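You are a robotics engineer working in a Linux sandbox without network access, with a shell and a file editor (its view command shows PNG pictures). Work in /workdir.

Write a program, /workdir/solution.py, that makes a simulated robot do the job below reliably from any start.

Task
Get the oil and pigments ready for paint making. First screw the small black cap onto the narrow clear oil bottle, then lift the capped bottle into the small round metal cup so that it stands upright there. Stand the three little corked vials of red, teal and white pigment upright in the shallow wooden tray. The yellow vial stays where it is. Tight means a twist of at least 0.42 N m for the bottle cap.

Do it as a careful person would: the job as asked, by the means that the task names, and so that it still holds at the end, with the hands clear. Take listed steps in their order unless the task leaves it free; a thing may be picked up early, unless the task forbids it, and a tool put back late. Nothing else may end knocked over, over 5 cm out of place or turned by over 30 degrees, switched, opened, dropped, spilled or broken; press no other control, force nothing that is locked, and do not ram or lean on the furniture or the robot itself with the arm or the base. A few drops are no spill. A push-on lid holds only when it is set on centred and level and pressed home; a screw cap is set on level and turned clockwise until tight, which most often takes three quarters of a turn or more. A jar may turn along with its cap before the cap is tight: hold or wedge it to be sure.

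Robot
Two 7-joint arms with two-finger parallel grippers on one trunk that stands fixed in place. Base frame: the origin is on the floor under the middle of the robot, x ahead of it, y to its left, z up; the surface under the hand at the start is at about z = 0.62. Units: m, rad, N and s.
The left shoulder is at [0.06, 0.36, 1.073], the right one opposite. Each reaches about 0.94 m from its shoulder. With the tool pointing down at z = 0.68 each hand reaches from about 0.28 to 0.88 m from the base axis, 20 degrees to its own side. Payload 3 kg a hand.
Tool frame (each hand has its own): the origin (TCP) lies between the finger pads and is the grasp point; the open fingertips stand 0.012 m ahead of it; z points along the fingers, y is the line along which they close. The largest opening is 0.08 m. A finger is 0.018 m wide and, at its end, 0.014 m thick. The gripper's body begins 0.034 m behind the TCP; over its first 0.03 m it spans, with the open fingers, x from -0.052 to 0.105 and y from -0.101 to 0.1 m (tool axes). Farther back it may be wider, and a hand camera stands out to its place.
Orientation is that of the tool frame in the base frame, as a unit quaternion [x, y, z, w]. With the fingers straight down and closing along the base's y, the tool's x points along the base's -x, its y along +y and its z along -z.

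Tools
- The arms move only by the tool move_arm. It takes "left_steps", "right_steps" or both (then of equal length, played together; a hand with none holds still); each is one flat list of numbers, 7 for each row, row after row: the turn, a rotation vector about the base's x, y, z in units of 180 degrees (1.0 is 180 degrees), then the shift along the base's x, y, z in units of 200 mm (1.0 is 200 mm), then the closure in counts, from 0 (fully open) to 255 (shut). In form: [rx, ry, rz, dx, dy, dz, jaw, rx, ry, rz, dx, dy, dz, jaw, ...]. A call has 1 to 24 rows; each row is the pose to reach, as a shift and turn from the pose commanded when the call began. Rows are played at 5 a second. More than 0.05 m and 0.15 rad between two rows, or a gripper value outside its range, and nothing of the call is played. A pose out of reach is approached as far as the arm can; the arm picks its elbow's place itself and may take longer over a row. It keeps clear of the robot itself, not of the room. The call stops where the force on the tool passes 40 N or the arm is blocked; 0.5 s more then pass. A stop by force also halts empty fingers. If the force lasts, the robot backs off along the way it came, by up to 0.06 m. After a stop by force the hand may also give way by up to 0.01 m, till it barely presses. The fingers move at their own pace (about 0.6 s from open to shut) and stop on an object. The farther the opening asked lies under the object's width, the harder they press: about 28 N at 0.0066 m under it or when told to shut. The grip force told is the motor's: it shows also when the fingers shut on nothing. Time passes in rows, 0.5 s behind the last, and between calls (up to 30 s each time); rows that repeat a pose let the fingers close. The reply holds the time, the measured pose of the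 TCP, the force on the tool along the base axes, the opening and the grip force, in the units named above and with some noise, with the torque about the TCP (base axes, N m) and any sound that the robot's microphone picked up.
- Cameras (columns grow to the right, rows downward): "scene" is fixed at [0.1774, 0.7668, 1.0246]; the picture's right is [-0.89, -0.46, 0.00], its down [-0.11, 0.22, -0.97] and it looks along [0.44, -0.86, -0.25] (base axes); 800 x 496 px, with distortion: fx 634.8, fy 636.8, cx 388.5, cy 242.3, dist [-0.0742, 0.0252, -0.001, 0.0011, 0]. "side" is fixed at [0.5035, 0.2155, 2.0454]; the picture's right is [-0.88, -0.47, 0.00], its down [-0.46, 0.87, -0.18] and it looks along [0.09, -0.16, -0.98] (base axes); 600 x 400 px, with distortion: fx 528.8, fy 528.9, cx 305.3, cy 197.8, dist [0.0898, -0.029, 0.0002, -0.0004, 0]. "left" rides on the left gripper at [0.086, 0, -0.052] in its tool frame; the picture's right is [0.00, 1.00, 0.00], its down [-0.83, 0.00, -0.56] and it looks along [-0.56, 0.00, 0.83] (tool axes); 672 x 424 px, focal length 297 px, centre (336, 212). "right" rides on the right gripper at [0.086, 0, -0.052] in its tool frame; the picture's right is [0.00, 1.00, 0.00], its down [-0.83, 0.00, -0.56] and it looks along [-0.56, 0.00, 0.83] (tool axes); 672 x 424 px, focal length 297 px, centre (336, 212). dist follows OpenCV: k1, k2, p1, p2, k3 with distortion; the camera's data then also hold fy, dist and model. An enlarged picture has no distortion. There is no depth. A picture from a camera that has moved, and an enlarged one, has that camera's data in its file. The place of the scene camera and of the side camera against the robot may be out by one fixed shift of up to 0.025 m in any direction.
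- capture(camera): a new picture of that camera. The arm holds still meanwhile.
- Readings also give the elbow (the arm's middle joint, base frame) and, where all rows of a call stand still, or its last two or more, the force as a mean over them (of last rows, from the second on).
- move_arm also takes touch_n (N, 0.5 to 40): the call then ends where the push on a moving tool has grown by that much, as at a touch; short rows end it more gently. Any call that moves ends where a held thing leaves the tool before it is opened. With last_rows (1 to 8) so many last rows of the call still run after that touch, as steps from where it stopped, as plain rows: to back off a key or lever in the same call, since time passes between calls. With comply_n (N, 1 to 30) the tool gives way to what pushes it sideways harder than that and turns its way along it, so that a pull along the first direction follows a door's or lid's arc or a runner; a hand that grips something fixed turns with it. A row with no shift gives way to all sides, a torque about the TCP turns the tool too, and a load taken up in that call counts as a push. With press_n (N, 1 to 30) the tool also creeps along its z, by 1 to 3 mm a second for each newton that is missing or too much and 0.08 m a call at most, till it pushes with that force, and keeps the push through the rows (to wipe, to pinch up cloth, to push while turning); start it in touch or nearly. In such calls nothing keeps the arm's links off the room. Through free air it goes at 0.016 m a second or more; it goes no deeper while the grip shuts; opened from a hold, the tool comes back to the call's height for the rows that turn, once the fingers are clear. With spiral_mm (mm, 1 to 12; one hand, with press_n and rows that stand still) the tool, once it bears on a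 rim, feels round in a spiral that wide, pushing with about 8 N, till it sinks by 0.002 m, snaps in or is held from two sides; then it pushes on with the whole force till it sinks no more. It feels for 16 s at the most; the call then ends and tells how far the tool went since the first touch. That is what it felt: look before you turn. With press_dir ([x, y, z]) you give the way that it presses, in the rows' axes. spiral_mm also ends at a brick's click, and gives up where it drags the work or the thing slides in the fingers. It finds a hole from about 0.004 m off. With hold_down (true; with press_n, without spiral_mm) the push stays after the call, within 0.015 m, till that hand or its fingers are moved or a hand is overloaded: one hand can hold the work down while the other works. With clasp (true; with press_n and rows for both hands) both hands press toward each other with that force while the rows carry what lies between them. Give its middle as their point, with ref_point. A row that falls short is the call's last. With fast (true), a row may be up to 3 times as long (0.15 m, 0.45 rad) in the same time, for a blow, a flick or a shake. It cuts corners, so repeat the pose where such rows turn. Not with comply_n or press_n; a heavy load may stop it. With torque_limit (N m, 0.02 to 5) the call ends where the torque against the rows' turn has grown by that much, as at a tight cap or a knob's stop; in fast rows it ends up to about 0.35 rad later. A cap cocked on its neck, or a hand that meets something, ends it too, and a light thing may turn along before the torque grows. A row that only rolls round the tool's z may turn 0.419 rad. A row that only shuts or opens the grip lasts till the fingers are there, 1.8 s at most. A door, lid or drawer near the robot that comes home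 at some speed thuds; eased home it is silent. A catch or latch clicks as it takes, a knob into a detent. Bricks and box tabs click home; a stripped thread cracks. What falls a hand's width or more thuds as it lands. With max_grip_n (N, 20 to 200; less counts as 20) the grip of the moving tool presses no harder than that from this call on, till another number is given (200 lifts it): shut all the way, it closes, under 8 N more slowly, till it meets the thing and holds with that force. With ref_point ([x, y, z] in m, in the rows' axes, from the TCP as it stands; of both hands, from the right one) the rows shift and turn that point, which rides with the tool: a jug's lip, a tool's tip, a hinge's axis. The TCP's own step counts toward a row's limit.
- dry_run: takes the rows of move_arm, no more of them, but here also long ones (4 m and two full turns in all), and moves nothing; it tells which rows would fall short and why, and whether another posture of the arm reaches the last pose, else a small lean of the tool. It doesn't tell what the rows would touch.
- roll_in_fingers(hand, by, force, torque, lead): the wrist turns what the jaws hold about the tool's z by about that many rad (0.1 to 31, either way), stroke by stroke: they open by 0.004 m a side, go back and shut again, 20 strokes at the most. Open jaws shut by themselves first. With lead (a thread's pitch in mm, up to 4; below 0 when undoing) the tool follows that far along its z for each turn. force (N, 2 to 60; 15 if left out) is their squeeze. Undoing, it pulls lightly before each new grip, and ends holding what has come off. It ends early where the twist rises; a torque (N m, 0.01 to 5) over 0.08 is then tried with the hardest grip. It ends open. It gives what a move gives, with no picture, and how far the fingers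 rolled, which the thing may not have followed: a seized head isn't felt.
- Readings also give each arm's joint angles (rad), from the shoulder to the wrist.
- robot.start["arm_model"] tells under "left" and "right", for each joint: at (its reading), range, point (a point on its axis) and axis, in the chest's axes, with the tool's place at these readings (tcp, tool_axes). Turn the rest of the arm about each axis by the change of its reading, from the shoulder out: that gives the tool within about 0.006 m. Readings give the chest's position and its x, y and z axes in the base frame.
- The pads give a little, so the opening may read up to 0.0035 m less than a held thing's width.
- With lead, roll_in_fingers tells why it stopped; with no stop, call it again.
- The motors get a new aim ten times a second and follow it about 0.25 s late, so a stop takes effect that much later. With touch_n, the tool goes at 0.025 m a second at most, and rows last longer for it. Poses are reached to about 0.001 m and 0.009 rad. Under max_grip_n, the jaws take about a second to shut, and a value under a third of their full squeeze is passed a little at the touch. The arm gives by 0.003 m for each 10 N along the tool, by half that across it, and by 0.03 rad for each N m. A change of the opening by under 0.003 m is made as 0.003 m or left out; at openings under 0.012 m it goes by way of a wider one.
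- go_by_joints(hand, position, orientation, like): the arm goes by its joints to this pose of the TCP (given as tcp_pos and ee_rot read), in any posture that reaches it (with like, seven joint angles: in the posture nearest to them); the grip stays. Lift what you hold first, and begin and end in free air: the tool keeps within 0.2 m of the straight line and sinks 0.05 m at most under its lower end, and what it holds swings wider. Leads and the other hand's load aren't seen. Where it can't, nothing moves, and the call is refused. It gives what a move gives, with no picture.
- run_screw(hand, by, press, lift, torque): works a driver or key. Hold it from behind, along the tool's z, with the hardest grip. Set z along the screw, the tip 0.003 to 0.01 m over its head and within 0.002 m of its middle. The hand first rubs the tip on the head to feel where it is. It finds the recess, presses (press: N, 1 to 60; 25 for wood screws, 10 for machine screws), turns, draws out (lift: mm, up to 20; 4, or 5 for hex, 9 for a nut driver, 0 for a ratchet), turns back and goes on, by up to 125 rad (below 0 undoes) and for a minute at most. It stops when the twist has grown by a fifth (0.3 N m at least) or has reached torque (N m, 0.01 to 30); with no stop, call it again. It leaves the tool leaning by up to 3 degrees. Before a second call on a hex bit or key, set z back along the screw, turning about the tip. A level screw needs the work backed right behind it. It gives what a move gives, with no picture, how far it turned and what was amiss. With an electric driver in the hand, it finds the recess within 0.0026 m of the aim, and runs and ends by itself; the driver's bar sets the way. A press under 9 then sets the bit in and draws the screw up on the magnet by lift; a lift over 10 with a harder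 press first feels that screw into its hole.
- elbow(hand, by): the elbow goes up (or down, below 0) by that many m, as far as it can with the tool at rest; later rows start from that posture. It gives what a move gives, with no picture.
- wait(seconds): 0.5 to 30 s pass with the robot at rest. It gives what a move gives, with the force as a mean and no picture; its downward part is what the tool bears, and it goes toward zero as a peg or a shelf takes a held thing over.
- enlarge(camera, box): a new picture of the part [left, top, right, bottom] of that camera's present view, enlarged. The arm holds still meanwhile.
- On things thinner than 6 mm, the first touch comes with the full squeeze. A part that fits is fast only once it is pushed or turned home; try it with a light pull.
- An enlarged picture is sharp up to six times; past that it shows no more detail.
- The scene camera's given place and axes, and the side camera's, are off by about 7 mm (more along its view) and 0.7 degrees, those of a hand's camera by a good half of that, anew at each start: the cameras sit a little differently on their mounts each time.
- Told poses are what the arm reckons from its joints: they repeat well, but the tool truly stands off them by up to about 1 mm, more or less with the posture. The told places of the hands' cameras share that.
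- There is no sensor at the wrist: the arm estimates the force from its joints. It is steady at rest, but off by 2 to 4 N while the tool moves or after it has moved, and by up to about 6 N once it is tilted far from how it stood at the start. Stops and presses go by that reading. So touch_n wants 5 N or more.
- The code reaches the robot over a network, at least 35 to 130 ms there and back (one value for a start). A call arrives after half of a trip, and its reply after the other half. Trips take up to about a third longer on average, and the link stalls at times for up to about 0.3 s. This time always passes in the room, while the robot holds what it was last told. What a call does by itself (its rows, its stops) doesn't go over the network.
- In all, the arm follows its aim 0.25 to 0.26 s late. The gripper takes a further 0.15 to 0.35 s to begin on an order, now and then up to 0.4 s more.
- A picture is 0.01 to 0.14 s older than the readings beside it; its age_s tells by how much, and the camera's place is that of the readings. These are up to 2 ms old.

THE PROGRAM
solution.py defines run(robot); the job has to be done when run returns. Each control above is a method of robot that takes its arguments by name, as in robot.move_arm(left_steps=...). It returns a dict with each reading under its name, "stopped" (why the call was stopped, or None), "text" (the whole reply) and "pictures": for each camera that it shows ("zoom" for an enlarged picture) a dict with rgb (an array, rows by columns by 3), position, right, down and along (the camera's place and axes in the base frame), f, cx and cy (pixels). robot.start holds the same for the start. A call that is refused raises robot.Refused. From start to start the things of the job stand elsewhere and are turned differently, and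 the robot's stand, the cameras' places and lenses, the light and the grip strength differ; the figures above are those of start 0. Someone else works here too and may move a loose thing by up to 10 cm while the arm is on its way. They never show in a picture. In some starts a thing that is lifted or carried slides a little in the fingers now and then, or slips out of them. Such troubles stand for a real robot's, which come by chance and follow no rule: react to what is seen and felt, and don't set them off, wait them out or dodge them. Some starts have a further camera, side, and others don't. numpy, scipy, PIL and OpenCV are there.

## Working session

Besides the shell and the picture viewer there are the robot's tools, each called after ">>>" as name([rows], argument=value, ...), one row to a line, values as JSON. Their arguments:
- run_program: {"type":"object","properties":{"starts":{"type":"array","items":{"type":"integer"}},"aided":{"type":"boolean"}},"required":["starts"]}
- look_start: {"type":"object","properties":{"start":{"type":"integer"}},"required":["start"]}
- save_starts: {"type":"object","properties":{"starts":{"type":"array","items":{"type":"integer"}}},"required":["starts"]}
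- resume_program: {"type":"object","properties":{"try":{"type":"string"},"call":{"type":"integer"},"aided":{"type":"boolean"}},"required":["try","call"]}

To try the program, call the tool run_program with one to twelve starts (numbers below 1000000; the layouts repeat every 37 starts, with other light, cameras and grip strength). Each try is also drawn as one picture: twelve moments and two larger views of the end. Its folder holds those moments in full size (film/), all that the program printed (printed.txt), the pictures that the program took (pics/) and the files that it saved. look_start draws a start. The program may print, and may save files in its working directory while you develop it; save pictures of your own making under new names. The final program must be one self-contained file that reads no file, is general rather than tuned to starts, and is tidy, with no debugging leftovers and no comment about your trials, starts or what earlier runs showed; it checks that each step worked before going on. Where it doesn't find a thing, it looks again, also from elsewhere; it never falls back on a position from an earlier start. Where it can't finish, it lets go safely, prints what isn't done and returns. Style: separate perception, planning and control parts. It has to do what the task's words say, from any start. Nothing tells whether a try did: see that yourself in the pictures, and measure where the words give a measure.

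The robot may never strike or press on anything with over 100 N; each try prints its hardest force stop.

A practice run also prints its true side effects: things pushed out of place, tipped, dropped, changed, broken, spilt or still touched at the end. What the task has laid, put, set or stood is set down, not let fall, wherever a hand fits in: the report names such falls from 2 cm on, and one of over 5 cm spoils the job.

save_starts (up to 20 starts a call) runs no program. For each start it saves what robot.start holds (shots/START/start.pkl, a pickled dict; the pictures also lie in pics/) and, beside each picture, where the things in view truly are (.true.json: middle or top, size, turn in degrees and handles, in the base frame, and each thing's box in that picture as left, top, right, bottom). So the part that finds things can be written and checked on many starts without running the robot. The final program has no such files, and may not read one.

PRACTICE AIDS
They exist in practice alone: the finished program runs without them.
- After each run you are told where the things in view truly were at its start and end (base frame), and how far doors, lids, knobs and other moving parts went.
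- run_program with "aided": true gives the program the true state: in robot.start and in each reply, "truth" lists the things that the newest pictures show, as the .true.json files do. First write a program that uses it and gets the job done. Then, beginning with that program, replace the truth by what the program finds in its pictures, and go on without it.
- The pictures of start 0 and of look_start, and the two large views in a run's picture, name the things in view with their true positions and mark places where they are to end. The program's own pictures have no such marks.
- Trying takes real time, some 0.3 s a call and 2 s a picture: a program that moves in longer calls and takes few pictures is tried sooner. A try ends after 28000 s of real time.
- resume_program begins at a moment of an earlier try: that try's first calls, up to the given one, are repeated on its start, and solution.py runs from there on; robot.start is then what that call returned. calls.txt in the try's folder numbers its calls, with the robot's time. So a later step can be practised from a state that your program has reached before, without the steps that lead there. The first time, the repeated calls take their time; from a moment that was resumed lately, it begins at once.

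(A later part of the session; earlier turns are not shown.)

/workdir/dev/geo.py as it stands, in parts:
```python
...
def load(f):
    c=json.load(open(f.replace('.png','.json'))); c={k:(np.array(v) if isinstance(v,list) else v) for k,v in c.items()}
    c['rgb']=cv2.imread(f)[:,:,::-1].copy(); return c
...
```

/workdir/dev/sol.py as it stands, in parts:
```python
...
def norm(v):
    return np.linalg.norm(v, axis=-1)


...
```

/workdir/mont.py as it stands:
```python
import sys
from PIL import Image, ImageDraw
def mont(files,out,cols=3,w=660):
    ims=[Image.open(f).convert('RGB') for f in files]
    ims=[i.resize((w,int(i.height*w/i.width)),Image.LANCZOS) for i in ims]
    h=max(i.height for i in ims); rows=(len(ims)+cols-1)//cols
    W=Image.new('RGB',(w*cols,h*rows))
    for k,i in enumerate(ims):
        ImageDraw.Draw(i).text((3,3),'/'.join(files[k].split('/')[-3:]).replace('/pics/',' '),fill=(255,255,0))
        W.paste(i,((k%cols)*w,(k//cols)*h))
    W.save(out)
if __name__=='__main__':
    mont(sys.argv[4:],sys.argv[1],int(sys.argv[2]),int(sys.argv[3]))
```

```bash
cd /workdir && cat > dev/calls.py <<'E'
import pickle,sys,glob,numpy as np
np.set_printoptions(precision=4,suppress=True,linewidth=220)
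L=pickle.load(open(glob.glob(f'/workdir/runs/{sys.argv[1]}*/log.pkl')[0],'rb')); t0=0
a,b=int(sys.argv[2]),int(sys.argv[3])
for k,(n,kw,o) in enumerate(L['calls'],1):
    if a<=k<=b:
        h='left' if 'left_steps' in kw else 'right' if 'right_steps' in kw else kw.get('hand') or kw.get('camera') or h
        if n=='capture': print(k,'capture',h); continue
        r=np.array(kw.get(h+'_steps',[0]*7)).reshape(-1,7)
        print(k,'%.1fs'%(o['t']-t0),n[:4],h[0],len(r),'d',(r[-1,3:6]*200).round(1),'j%d'%r[-1,6],{x:y for x,y in kw.items() if not x.endswith('steps') and x not in('hand','position','like','orientation')} or '','p',o[h+'_tcp_pos'],'F',o[h+'_force'],'T',o[h+'_ft_torque'],'op',o[h+'_opening'],*(['other Tz',o[('left' if h=='right' else 'right')+'_ft_torque'][2]] if len(sys.argv)>4 else []),(o['stopped'] or '')[:75])
    t0=o.get('t',t0)
E
python3 dev/calls.py 010 25 37;  python3 dev/calls.py 010 128 141 ; python3 dev/calls.py 010 159 182 o
```

```text
25 15.3s go_b l 1 d [0 0 0] j0  p [0.3809, 0.2353, 0.859] F [1.3, 1.1, 0.0] T [0.01, 0.21, 0.12] op 0.0799 
26 1.2s move l 1 d [0. 0. 0.] j82  p [0.3806, 0.2358, 0.859] F [0.8, 0.7, 0.0] T [0.03, 0.12, 0.04] op 0.054 
27 capture left
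28 3.7s move l 13 d [  0.4   0.2 -75. ] j82 {'touch_n': 10} p [0.3819, 0.2361, 0.784] F [0.1, -0.6, 1.6] T [0.0, 0.04, 0.1] op 0.054 
29 capture left
30 1.0s move l 1 d [-0.9 -0.1  0. ] j82  p [0.3806, 0.2361, 0.7843] F [0.8, -0.2, -0.2] T [0.01, 0.23, 0.08] op 0.054 
31 0.8s move l 1 d [ 0.4 -0.1 -0.3] j82  p [0.3806, 0.2361, 0.7843] F [0.7, 0.0, -1.1] T [0.02, 0.23, 0.08] op 0.054 
32 0.8s move l 1 d [ 0.4 -0.1 -0.3] j82  p [0.3806, 0.2359, 0.7833] F [0.8, 0.5, -0.2] T [-0.06, 0.2, 0.1] op 0.054 
33 1.0s move l 1 d [0. 0. 0.] j127  p [0.3812, 0.2359, 0.7833] F [0.1, 0.9, -1.0] T [-0.11, 0.17, 0.04] op 0.0401 
34 1.2s move l 1 d [0. 0. 0.] j255  p [0.3813, 0.2359, 0.7833] F [0.2, 0.5, -1.0] T [-0.07, 0.17, 0.03] op 0.0278 
35 1.0s move l 2 d [0. 0. 0.] j255  p [0.3813, 0.2359, 0.7833] F [0.4, 0.7, -0.9] T [-0.06, 0.17, 0.03] op 0.0278 
36 1.7s move l 4 d [58.7 -1.9  7.7] j255  p [0.4399, 0.2336, 0.7913] F [-0.1, 0.0, -1.4] T [0.03, 0.13, 0.01] op 0.0 stopped in row 4 (left hand): the held thing left the tool; the commanded p
37 1.2s move l 1 d [0. 0. 0.] j216  p [0.4398, 0.2336, 0.7912] F [-0.5, 0.1, -1.5] T [0.01, 0.1, 0.02] op 0.012 
128 5.2s move l 21 d [-59.8  87.2 197.8] j255  p [0.5005, 0.1468, 0.8325] F [1.6, -2.2, -0.9] T [0.28, 0.15, 0.04] op 0.0324 
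129 capture left
130 3.0s move l 11 d [-60.5  87.2  -0.5] j255  p [0.4398, 0.2347, 0.8316] F [0.6, -1.2, -0.1] T [0.11, -0.15, 0.01] op 0.0324 
131 capture left
132 0.9s move l 1 d [-0. -1.  0.] j255  p [0.4403, 0.2333, 0.8317] F [-0.3, -0.3, -0.3] T [0.03, -0.16, 0.01] op 0.0324 
133 0.9s move l 1 d [-0.5  0.4 -0.1] j255  p [0.4391, 0.2333, 0.8319] F [0.1, -0.6, -0.4] T [0.07, -0.13, 0.03] op 0.0324 
134 0.8s move l 1 d [ 0.7  0.4 -0.3] j255  p [0.4397, 0.2334, 0.8312] F [0.6, 0.0, -0.8] T [0.05, -0.03, 0.09] op 0.0324 
135 1.8s move l 6 d [  0.1   0.3 -28.6] j255 {'touch_n': 7} p [0.4401, 0.2338, 0.8024] F [1.1, 0.0, 1.9] T [-0.08, 0.09, 0.22] op 0.0324 
136 2.7s move l 11 d [ -0.3  -0.1 -15.8] j255 {'touch_n': 5} p [0.4398, 0.2336, 0.7928] F [0.8, -0.4, 1.0] T [-0.05, 0.12, 0.06] op 0.0324 stopped in row 10 (left hand): the force on the tool changed by as much as 
137 4.6s move l 20 d [0. 0. 0.] j255 {'press_n': 6, 'torque_limit': 0.57} p [0.4396, 0.2338, 0.7916] F [-1.6, 0.6, 6.2] T [-0.07, -0.03, 0.09] op 0.0324 
138 1.1s wait l 1 d [0 0 0] j0 {'seconds': 0.5} p [0.4395, 0.2338, 0.7916] F [-1.6, 0.5, 5.5] T [-0.09, -0.05, 0.1] op 0.0324 
139 1.1s wait l 1 d [0 0 0] j0 {'seconds': 0.5} p [0.4395, 0.2338, 0.7916] F [-1.5, 0.6, 5.5] T [-0.11, -0.06, 0.1] op 0.0324 
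140 1.1s wait l 1 d [0 0 0] j0 {'seconds': 0.5} p [0.4396, 0.2338, 0.7916] F [-1.4, 0.4, 5.9] T [-0.09, -0.05, 0.1] op 0.0324 
141 1.5s move l 1 d [0. 0. 0.] j114  p [0.4395, 0.2339, 0.7916] F [0.6, 1.0, -0.5] T [-0.1, -0.1, 0.08] op 0.0444 
159 1.3s move l 1 d [0. 0. 0.] j255  p [0.4395, 0.2341, 0.7861] F [0.3, 1.0, 0.4] T [-0.12, 0.03, 0.08] op 0.0336 other Tz 0.3 
160 1.0s move l 2 d [0. 0. 0.] j255  p [0.4395, 0.2341, 0.7861] F [0.5, 0.7, 0.3] T [-0.11, 0.05, 0.09] op 0.0336 other Tz 0.3 
161 5.4s move l 20 d [0. 0. 0.] j255 {'press_n': 6, 'torque_limit': 0.57} p [0.4404, 0.2336, 0.7854] F [0.8, -0.2, -1.2] T [0.06, 0.14, -0.03] op 0.0336 other Tz 0.37 stopped in row 20 (left hand): the torque grew by the amount asked; the com
162 1.2s wait l 1 d [0 0 0] j0 {'seconds': 0.5} p [0.4405, 0.2336, 0.7854] F [1.1, -0.4, -1.2] T [0.04, 0.12, -0.04] op 0.0336 other Tz 0.43 
163 1.1s wait l 1 d [0 0 0] j0 {'seconds': 0.5} p [0.4405, 0.2336, 0.7854] F [1.0, -0.6, -1.2] T [0.06, 0.1, -0.04] op 0.0336 other Tz 0.41 
164 1.1s wait l 1 d [0 0 0] j0 {'seconds': 0.5} p [0.4405, 0.2336, 0.7854] F [1.1, -0.4, -1.1] T [0.05, 0.12, -0.04] op 0.0336 other Tz 0.39 
165 1.0s move l 1 d [0. 0. 0.] j114  p [0.4405, 0.2337, 0.7854] F [1.0, -0.5, -1.6] T [0.06, 0.07, 0.17] op 0.0437 other Tz 0.26 
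166 1.1s wait l 1 d [0 0 0] j0 {'seconds': 0.5} p [0.4405, 0.2337, 0.7854] F [1.1, -0.5, -1.7] T [0.06, 0.1, 0.17] op 0.0437 other Tz 0.28 
167 1.1s wait l 1 d [0 0 0] j0 {'seconds': 0.5} p [0.4405, 0.2337, 0.7854] F [0.8, -0.5, -1.7] T [0.06, 0.06, 0.16] op 0.0437 other Tz 0.29 
168 1.1s wait l 1 d [0 0 0] j0 {'seconds': 0.5} p [0.4405, 0.2337, 0.7854] F [1.0, -0.4, -1.6] T [0.06, 0.08, 0.18] op 0.0437 other Tz 0.28 
169 4.2s move l 18 d [0. 0. 0.] j114  p [0.4405, 0.2339, 0.7853] F [1.7, 0.2, 0.2] T [-0.02, 0.18, 0.04] op 0.0437 other Tz 0.33 
170 1.3s move l 1 d [0. 0. 0.] j127  p [0.4406, 0.234, 0.7852] F [1.8, 0.2, 0.1] T [-0.02, 0.19, 0.03] op 0.0396 other Tz 0.3 
171 1.2s move l 1 d [0. 0. 0.] j255  p [0.4404, 0.234, 0.7852] F [0.8, 0.4, -0.1] T [-0.05, 0.15, 0.05] op 0.0336 other Tz 0.32 
172 1.0s move l 2 d [0. 0. 0.] j255  p [0.4404, 0.234, 0.7852] F [0.8, 0.4, 0.2] T [-0.05, 0.17, 0.04] op 0.0336 other Tz 0.31 
173 1.0s move l 20 d [0. 0. 0.] j255 {'press_n': 6, 'torque_limit': 0.57} p [0.4407, 0.2336, 0.7852] F [0.1, -0.3, -0.2] T [-0.18, 0.22, -0.5] op 0.0334 other Tz 0.75 stopped in row 3 (left hand): the torque grew by the amount asked; the comm
174 1.1s wait l 1 d [0 0 0] j0 {'seconds': 0.5} p [0.4406, 0.2337, 0.7852] F [0.2, -0.6, -0.3] T [-0.12, 0.22, -0.51] op 0.0334 other Tz 0.82 
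175 1.1s wait l 1 d [0 0 0] j0 {'seconds': 0.5} p [0.4406, 0.2338, 0.7852] F [0.3, -0.5, -0.3] T [-0.13, 0.24, -0.49] op 0.0334 other Tz 0.78 
176 1.1s wait l 1 d [0 0 0] j0 {'seconds': 0.5} p [0.4406, 0.2338, 0.7852] F [0.4, -0.5, -0.3] T [-0.12, 0.23, -0.47] op 0.0334 other Tz 0.74 
177 1.0s move l 1 d [0. 0. 0.] j114  p [0.4411, 0.2342, 0.785] F [0.9, -0.1, -0.6] T [-0.01, 0.08, -0.04] op 0.0444 other Tz 0.2 
178 1.1s wait l 1 d [0 0 0] j0 {'seconds': 0.5} p [0.441, 0.2341, 0.7849] F [1.1, 0.1, -0.6] T [-0.03, 0.11, -0.04] op 0.0444 other Tz 0.19 
179 1.1s wait l 1 d [0 0 0] j0 {'seconds': 0.5} p [0.441, 0.2341, 0.7849] F [1.0, -0.1, -0.7] T [-0.01, 0.09, -0.05] op 0.0444 other Tz 0.2 
180 1.1s wait l 1 d [0 0 0] j0 {'seconds': 0.5} p [0.441, 0.2341, 0.7849] F [1.1, 0.0, -0.4] T [-0.02, 0.11, -0.04] op 0.0444 other Tz 0.24 
181 0.8s move l 1 d [0. 0. 0.] j114  p [0.441, 0.2342, 0.7849] F [0.7, 0.0, 0.1] T [0.02, 0.08, 0.01] op 0.0444 other Tz 0.21 
182 1.5s move l 1 d [0. 0. 0.] j127  p [0.441, 0.2341, 0.7849] F [0.6, 0.1, -0.7] T [0.04, 0.06, 0.01] op 0.0406 other Tz 0.19 
```

```bash
cd /workdir && python3 - <<'E'
import pickle,numpy as np
from scipy.spatial.transform import Rotation as R
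L=pickle.load(open('runs/010_start3/log.pkl','rb'))
print(L['calls'][172][2]['text'])
for k in list(range(159,166))+list(range(168,178))+[184,185,186,188,189,190]:
    n,kw,o=L['calls'][k]; m=R.from_quat(o['left_ee_rot']).as_matrix(); print(k+1,n,'%.3f'%np.arctan2(m[1,0],m[0,0]),o['left_ft_torque'][2],o['right_ft_torque'][2],o['left_joint angles'][6],o['left_opening'],end=' | ')
print()
print([ (v['call'],[t['yaw'] for t in v['truth'] if t['name'] in('bottle cap','linseed oil bottle')]) for v in L['views'][33:45]])
E
grep -h -E "turn|tight" runs/00[67]*/printed.txt | cut -c1-230 | tail -12; grep -n "torque_limit" runs/00[67]*/solution.py
```

```text
t: 302.6
left_tcp_pos: [0.4407, 0.2336, 0.7852]
left_ee_rot: [0.627, 0.779, 0.001, -0.002]
left_force: [0.1, -0.3, -0.2]
left_ft_torque: [-0.18, 0.22, -0.5]
left_opening: 0.0334
left_gripper_force: 35.5
left_joint angles: [0.162, 0.274, 0.117, 2.688, -0.185, 0.187, -0.897]
left_elbow: [0.2209, 0.324, 1.355]
right_tcp_pos: [0.4386, 0.2304, 0.6876]
right_ee_rot: [0.628, 0.353, 0.605, -0.34]
right_force: [1.6, -3.6, -4.0]
right_ft_torque: [0.32, -0.08, 0.75]
right_opening: 0.0614
right_gripper_force: 31.5
right_joint angles: [0.365, 1.318, 0.583, 1.728, 2.709, 1.15, -0.447]
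right_elbow: [0.3462, -0.202, 1.0862]
left joints allow a turn about the tool's z of: [3.491, -4.014]
chest position: [0.0001, 0.0001, 1.073]
chest axes: [[1.0, 0.0, -0.0001], [0.0, 1.0, -0.0001], [0.0001, 0.0001, 1.0]]
stopped in row 3 (left hand): the torque grew by the amount asked; the commanded pose is now the measured one
160 move_arm 1.836 0.09 0.3 -0.899 0.0336 | 161 move_arm 0.301 -0.03 0.37 -2.131 0.0336 | 162 wait 0.303 -0.04 0.43 -2.129 0.0336 | 163 wait 0.303 -0.04 0.41 -2.129 0.0336 | 164 wait 0.303 -0.04 0.39 -2.129 0.0336 | 165 move_arm 0.307 0.17 0.26 -2.124 0.0437 | 166 wait 0.307 0.17 0.28 -2.124 0.0437 | 169 move_arm 1.845 0.04 0.33 -0.848 0.0437 | 170 move_arm 1.845 0.03 0.3 -0.85 0.0396 | 171 move_arm 1.845 0.05 0.32 -0.848 0.0336 | 172 move_arm 1.843 0.04 0.31 -0.85 0.0336 | 173 move_arm 1.786 -0.5 0.75 -0.897 0.0334 | 174 wait 1.786 -0.51 0.82 -0.895 0.0334 | 175 wait 1.789 -0.49 0.78 -0.894 0.0334 | 176 wait 1.789 -0.47 0.74 -0.894 0.0334 | 177 move_arm 1.806 -0.04 0.2 -0.88 0.0444 | 178 wait 1.806 -0.04 0.19 -0.88 0.0444 | 185 move_arm 1.793 -0.44 0.54 -0.89 0.0336 | 186 wait 1.795 -0.44 0.55 -0.888 0.0336 | 187 wait 1.795 -0.43 0.56 -0.888 0.0336 | 189 move_arm 1.805 -0.01 -0.01 -0.88 0.0437 | 190 wait 1.805 0.0 0.01 -0.88 0.0437 | 191 wait 1.805 -0.01 0.03 -0.88 0.0437 | 
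[(110, [21.0, 0.0]), (112, [21.0, 0.0]), (122, [21.0, 0.0]), (124, [21.0, 0.0]), (129, [21.0, 52.0]), (131, [21.0, 105.0]), (265, [6.0, -178.0]), (268, [6.0, -178.0]), (270, [6.0, -178.0]), (278, [6.0, -178.0]), (280, [6.0, -178.0]), (297, [6.0, -178.0])]
turn -4 yaw 35.4 Tl 0.71 Tr -0.87 z 0.7898 []
turn -4 yaw 31.3 Tl 0.79 Tr -0.83 z 0.7897 []
turn -4 yaw 27.3 Tl 0.87 Tr -0.77 z 0.7897 []
turn -4 yaw 23.5 Tl 0.86 Tr -1.03 z 0.7896 []
turn -4 yaw 19.2 Tl 0.7 Tr -0.97 z 0.7894 []
turn -4 yaw 15.1 Tl 0.65 Tr -0.92 z 0.7893 []
turn -4 yaw 11.2 Tl 0.79 Tr -0.98 z 0.789 []
turn -4 yaw 7.9 Tl 1.18 Tr -1.12 z 0.789 []
turn -4 yaw 4.1 Tl 1.14 Tr -1.17 z 0.7893 []
turn -4 yaw -0.1 Tl 0.92 Tr -1.02 z 0.7893 []
turn -4 yaw -4.5 Tl 0.79 Tr -1.0 z 0.7892 []
turn -4 yaw -8.6 Tl 0.7 Tr -0.87 z 0.7893 []
runs/006_start6/solution.py:15:        b.move('left',p,Rot.from_euler('z',-D(20)).as_matrix()@Rc,ast=0.12,press_n=6,torque_limit=0.6); b.cmd['left']=(b.pose('left')[0],b.cmd['left'][1]); b.brief('left','turn %d'%k); print('     right T',b.last['right_ft_torque'])
```

```bash
cd /workdir && python3 - <<'E'
import pickle,numpy as np
np.set_printoptions(precision=2,suppress=True,linewidth=220)
L=pickle.load(open('runs/010_start3/log.pkl','rb'))
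for v in L['views'][10:32:3]: print(v['call'],list(v['known']),[tuple(t['centre'][:2]) for t in v['truth'] if t['name']=='pigment vial'])
last=L['start']
for k,(n,kw,o) in enumerate(L['calls'][:125]):
    if n=='go_by_joints':
        h=kw['hand']; dq=np.array(o[h+'_joint angles'])-last[h+'_joint angles']
        if k<60 or k>80: print(k+1,'%.1f'%(o['t']-last['t']),dq,'like err %.2f'%np.abs(np.array(kw['like'])-o[h+'_joint angles']).max(),'dp %.2f'%np.linalg.norm(np.subtract(o[h+'_tcp_pos'],last[h+'_tcp_pos'])),o['text'].split('\n')[-1][:80] if 'chest' not in o['text'].split('\n')[-1] else '')
    if 't' in o and 'left_tcp_pos' in o: last=o
E
python3 mont.py pics/m.png 3 660 runs/010_start3/pics/{034_left,036_left,049_left,132_right,134_right,137_right,148_left,156_left,158_left}.png
```

```text
22 [] [(0.468, -0.297), (0.406, -0.223), (0.773, -0.379), (0.74, -0.3)]
29 ['bottle', 'cup', 'tray', 'cap', 'red', 'teal', 'white', 'yellow'] [(0.468, -0.297), (0.406, -0.223), (0.773, -0.379)]
42 ['bottle', 'cup', 'tray', 'cap', 'red', 'teal', 'white', 'yellow'] [(0.468, -0.297), (0.406, -0.223), (0.773, -0.379)]
54 ['bottle', 'cup', 'tray', 'cap', 'red', 'teal', 'white', 'yellow'] [(0.468, -0.297), (0.406, -0.223), (0.773, -0.379)]
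64 ['bottle', 'cup', 'tray', 'cap', 'red', 'teal', 'white', 'yellow'] [(0.468, -0.297), (0.406, -0.223), (0.773, -0.379)]
73 ['bottle', 'cup', 'tray', 'cap', 'red', 'teal', 'white', 'yellow'] [(0.468, -0.297), (0.406, -0.223), (0.773, -0.379)]
87 ['bottle', 'cup', 'tray', 'cap', 'red', 'teal', 'white', 'yellow'] [(0.468, -0.297), (0.406, -0.223), (0.773, -0.379)]
101 ['bottle', 'cup', 'tray', 'cap', 'red', 'teal', 'white', 'yellow'] [(0.468, -0.297), (0.406, -0.223), (0.773, -0.379)]
25 15.3 [ 0.12  0.57  0.16  0.11  0.16 -0.42 -2.74] like err 0.06 dp 0.25 
38 4.5 [-0.24 -0.89 -0.02  0.09 -0.01  0.53  2.65] like err 0.00 dp 0.31 
41 3.1 [ 0.35  0.71  0.06 -0.67 -0.05  0.14  0.24] like err 0.08 dp 0.26 
43 2.9 [-0.34 -0.7  -0.07  0.67  0.04 -0.13 -0.24] like err 0.00 dp 0.26 
44 2.7 [ 0.27  0.71  0.13 -0.67  0.01  0.13  0.18] like err 0.07 dp 0.26 
46 2.8 [-0.35 -0.7  -0.06  0.66  0.04 -0.13 -0.23] like err 0.01 dp 0.26 
47 2.8 [ 0.16  0.62  0.06 -0.75  0.03  0.2   0.46] like err 0.04 dp 0.22 
48 2.0 [ 0.23  0.63 -0.01 -0.76  0.02  0.21  0.46] like err 0.01 dp 0.22 
50 3.0 [-0.18 -0.63 -0.04  0.75 -0.02 -0.2  -0.47] like err 0.02 dp 0.21 
51 2.0 [-0.21 -0.63 -0.01  0.76 -0.03 -0.21 -0.46] like err 0.01 dp 0.22 
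52 2.2 [ 0.16  0.63  0.06 -0.76  0.03  0.2   0.46] like err 0.04 dp 0.22 
53 2.8 [ 0.23  0.63 -0.01 -0.76  0.03  0.21  0.46] like err 0.01 dp 0.22 
55 2.9 [-0.17 -0.63 -0.04  0.75 -0.03 -0.21 -0.46] like err 0.02 dp 0.21 
56 2.1 [-0.22 -0.64 -0.01  0.77 -0.02 -0.21 -0.47] like err 0.00 dp 0.23 
57 2.3 [ 0.03  0.48  0.04 -0.27  0.06  0.22  0.54] like err 0.02 dp 0.09 
59 1.9 [-0.03 -0.48 -0.04  0.28 -0.06 -0.22 -0.54] like err 0.00 dp 0.09 
60 2.4 [ 0.02  0.49  0.05 -0.28  0.06  0.23  0.54] like err 0.03 dp 0.09 
83 10.1 [-0.12 -0.47 -0.07  0.34 -0.01  0.12 -0.26] like err 0.06 dp 0.19 
84 1.5 [-0.23 -0.47  0.04  0.35  0.02  0.12 -0.28] like err 0.01 dp 0.16 
85 2.6 [ 0.28  0.52  0.02  0.23 -0.   -0.74  0.53] like err 0.02 dp 0.25 
102 2.8 [-0.25 -0.61 -0.01 -0.11  0.    0.72 -0.5 ] like err 0.01 dp 0.25 
103 2.7 [ 0.07  0.4   0.13 -0.13  0.68  0.02  0.01] like err 0.03 dp 0.19 
104 1.8 [ 0.02  0.4   0.18 -0.13  0.7   0.03 -0.01] like err 0.00 dp 0.17 
105 1.7 [ 0.06  0.4   0.15 -0.13  0.69  0.03  0.  ] like err 0.02 dp 0.14 
106 1.7 [ 0.03  0.41  0.18 -0.13  0.69  0.02 -0.  ] like err 0.00 dp 0.13 
118 2.5 [ 0.25  0.51 -0.   -0.26  0.   -0.24 -1.08] like err 0.01 dp 0.18 
119 2.2 [ 0.21  0.5   0.03 -0.26 -0.02 -0.25 -1.06] like err 0.02 dp 0.22 
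120 1.4 [ 0.01  0.35 -0.01 -0.1  -0.01 -0.25  0.01] like err 0.03 dp 0.15 
```

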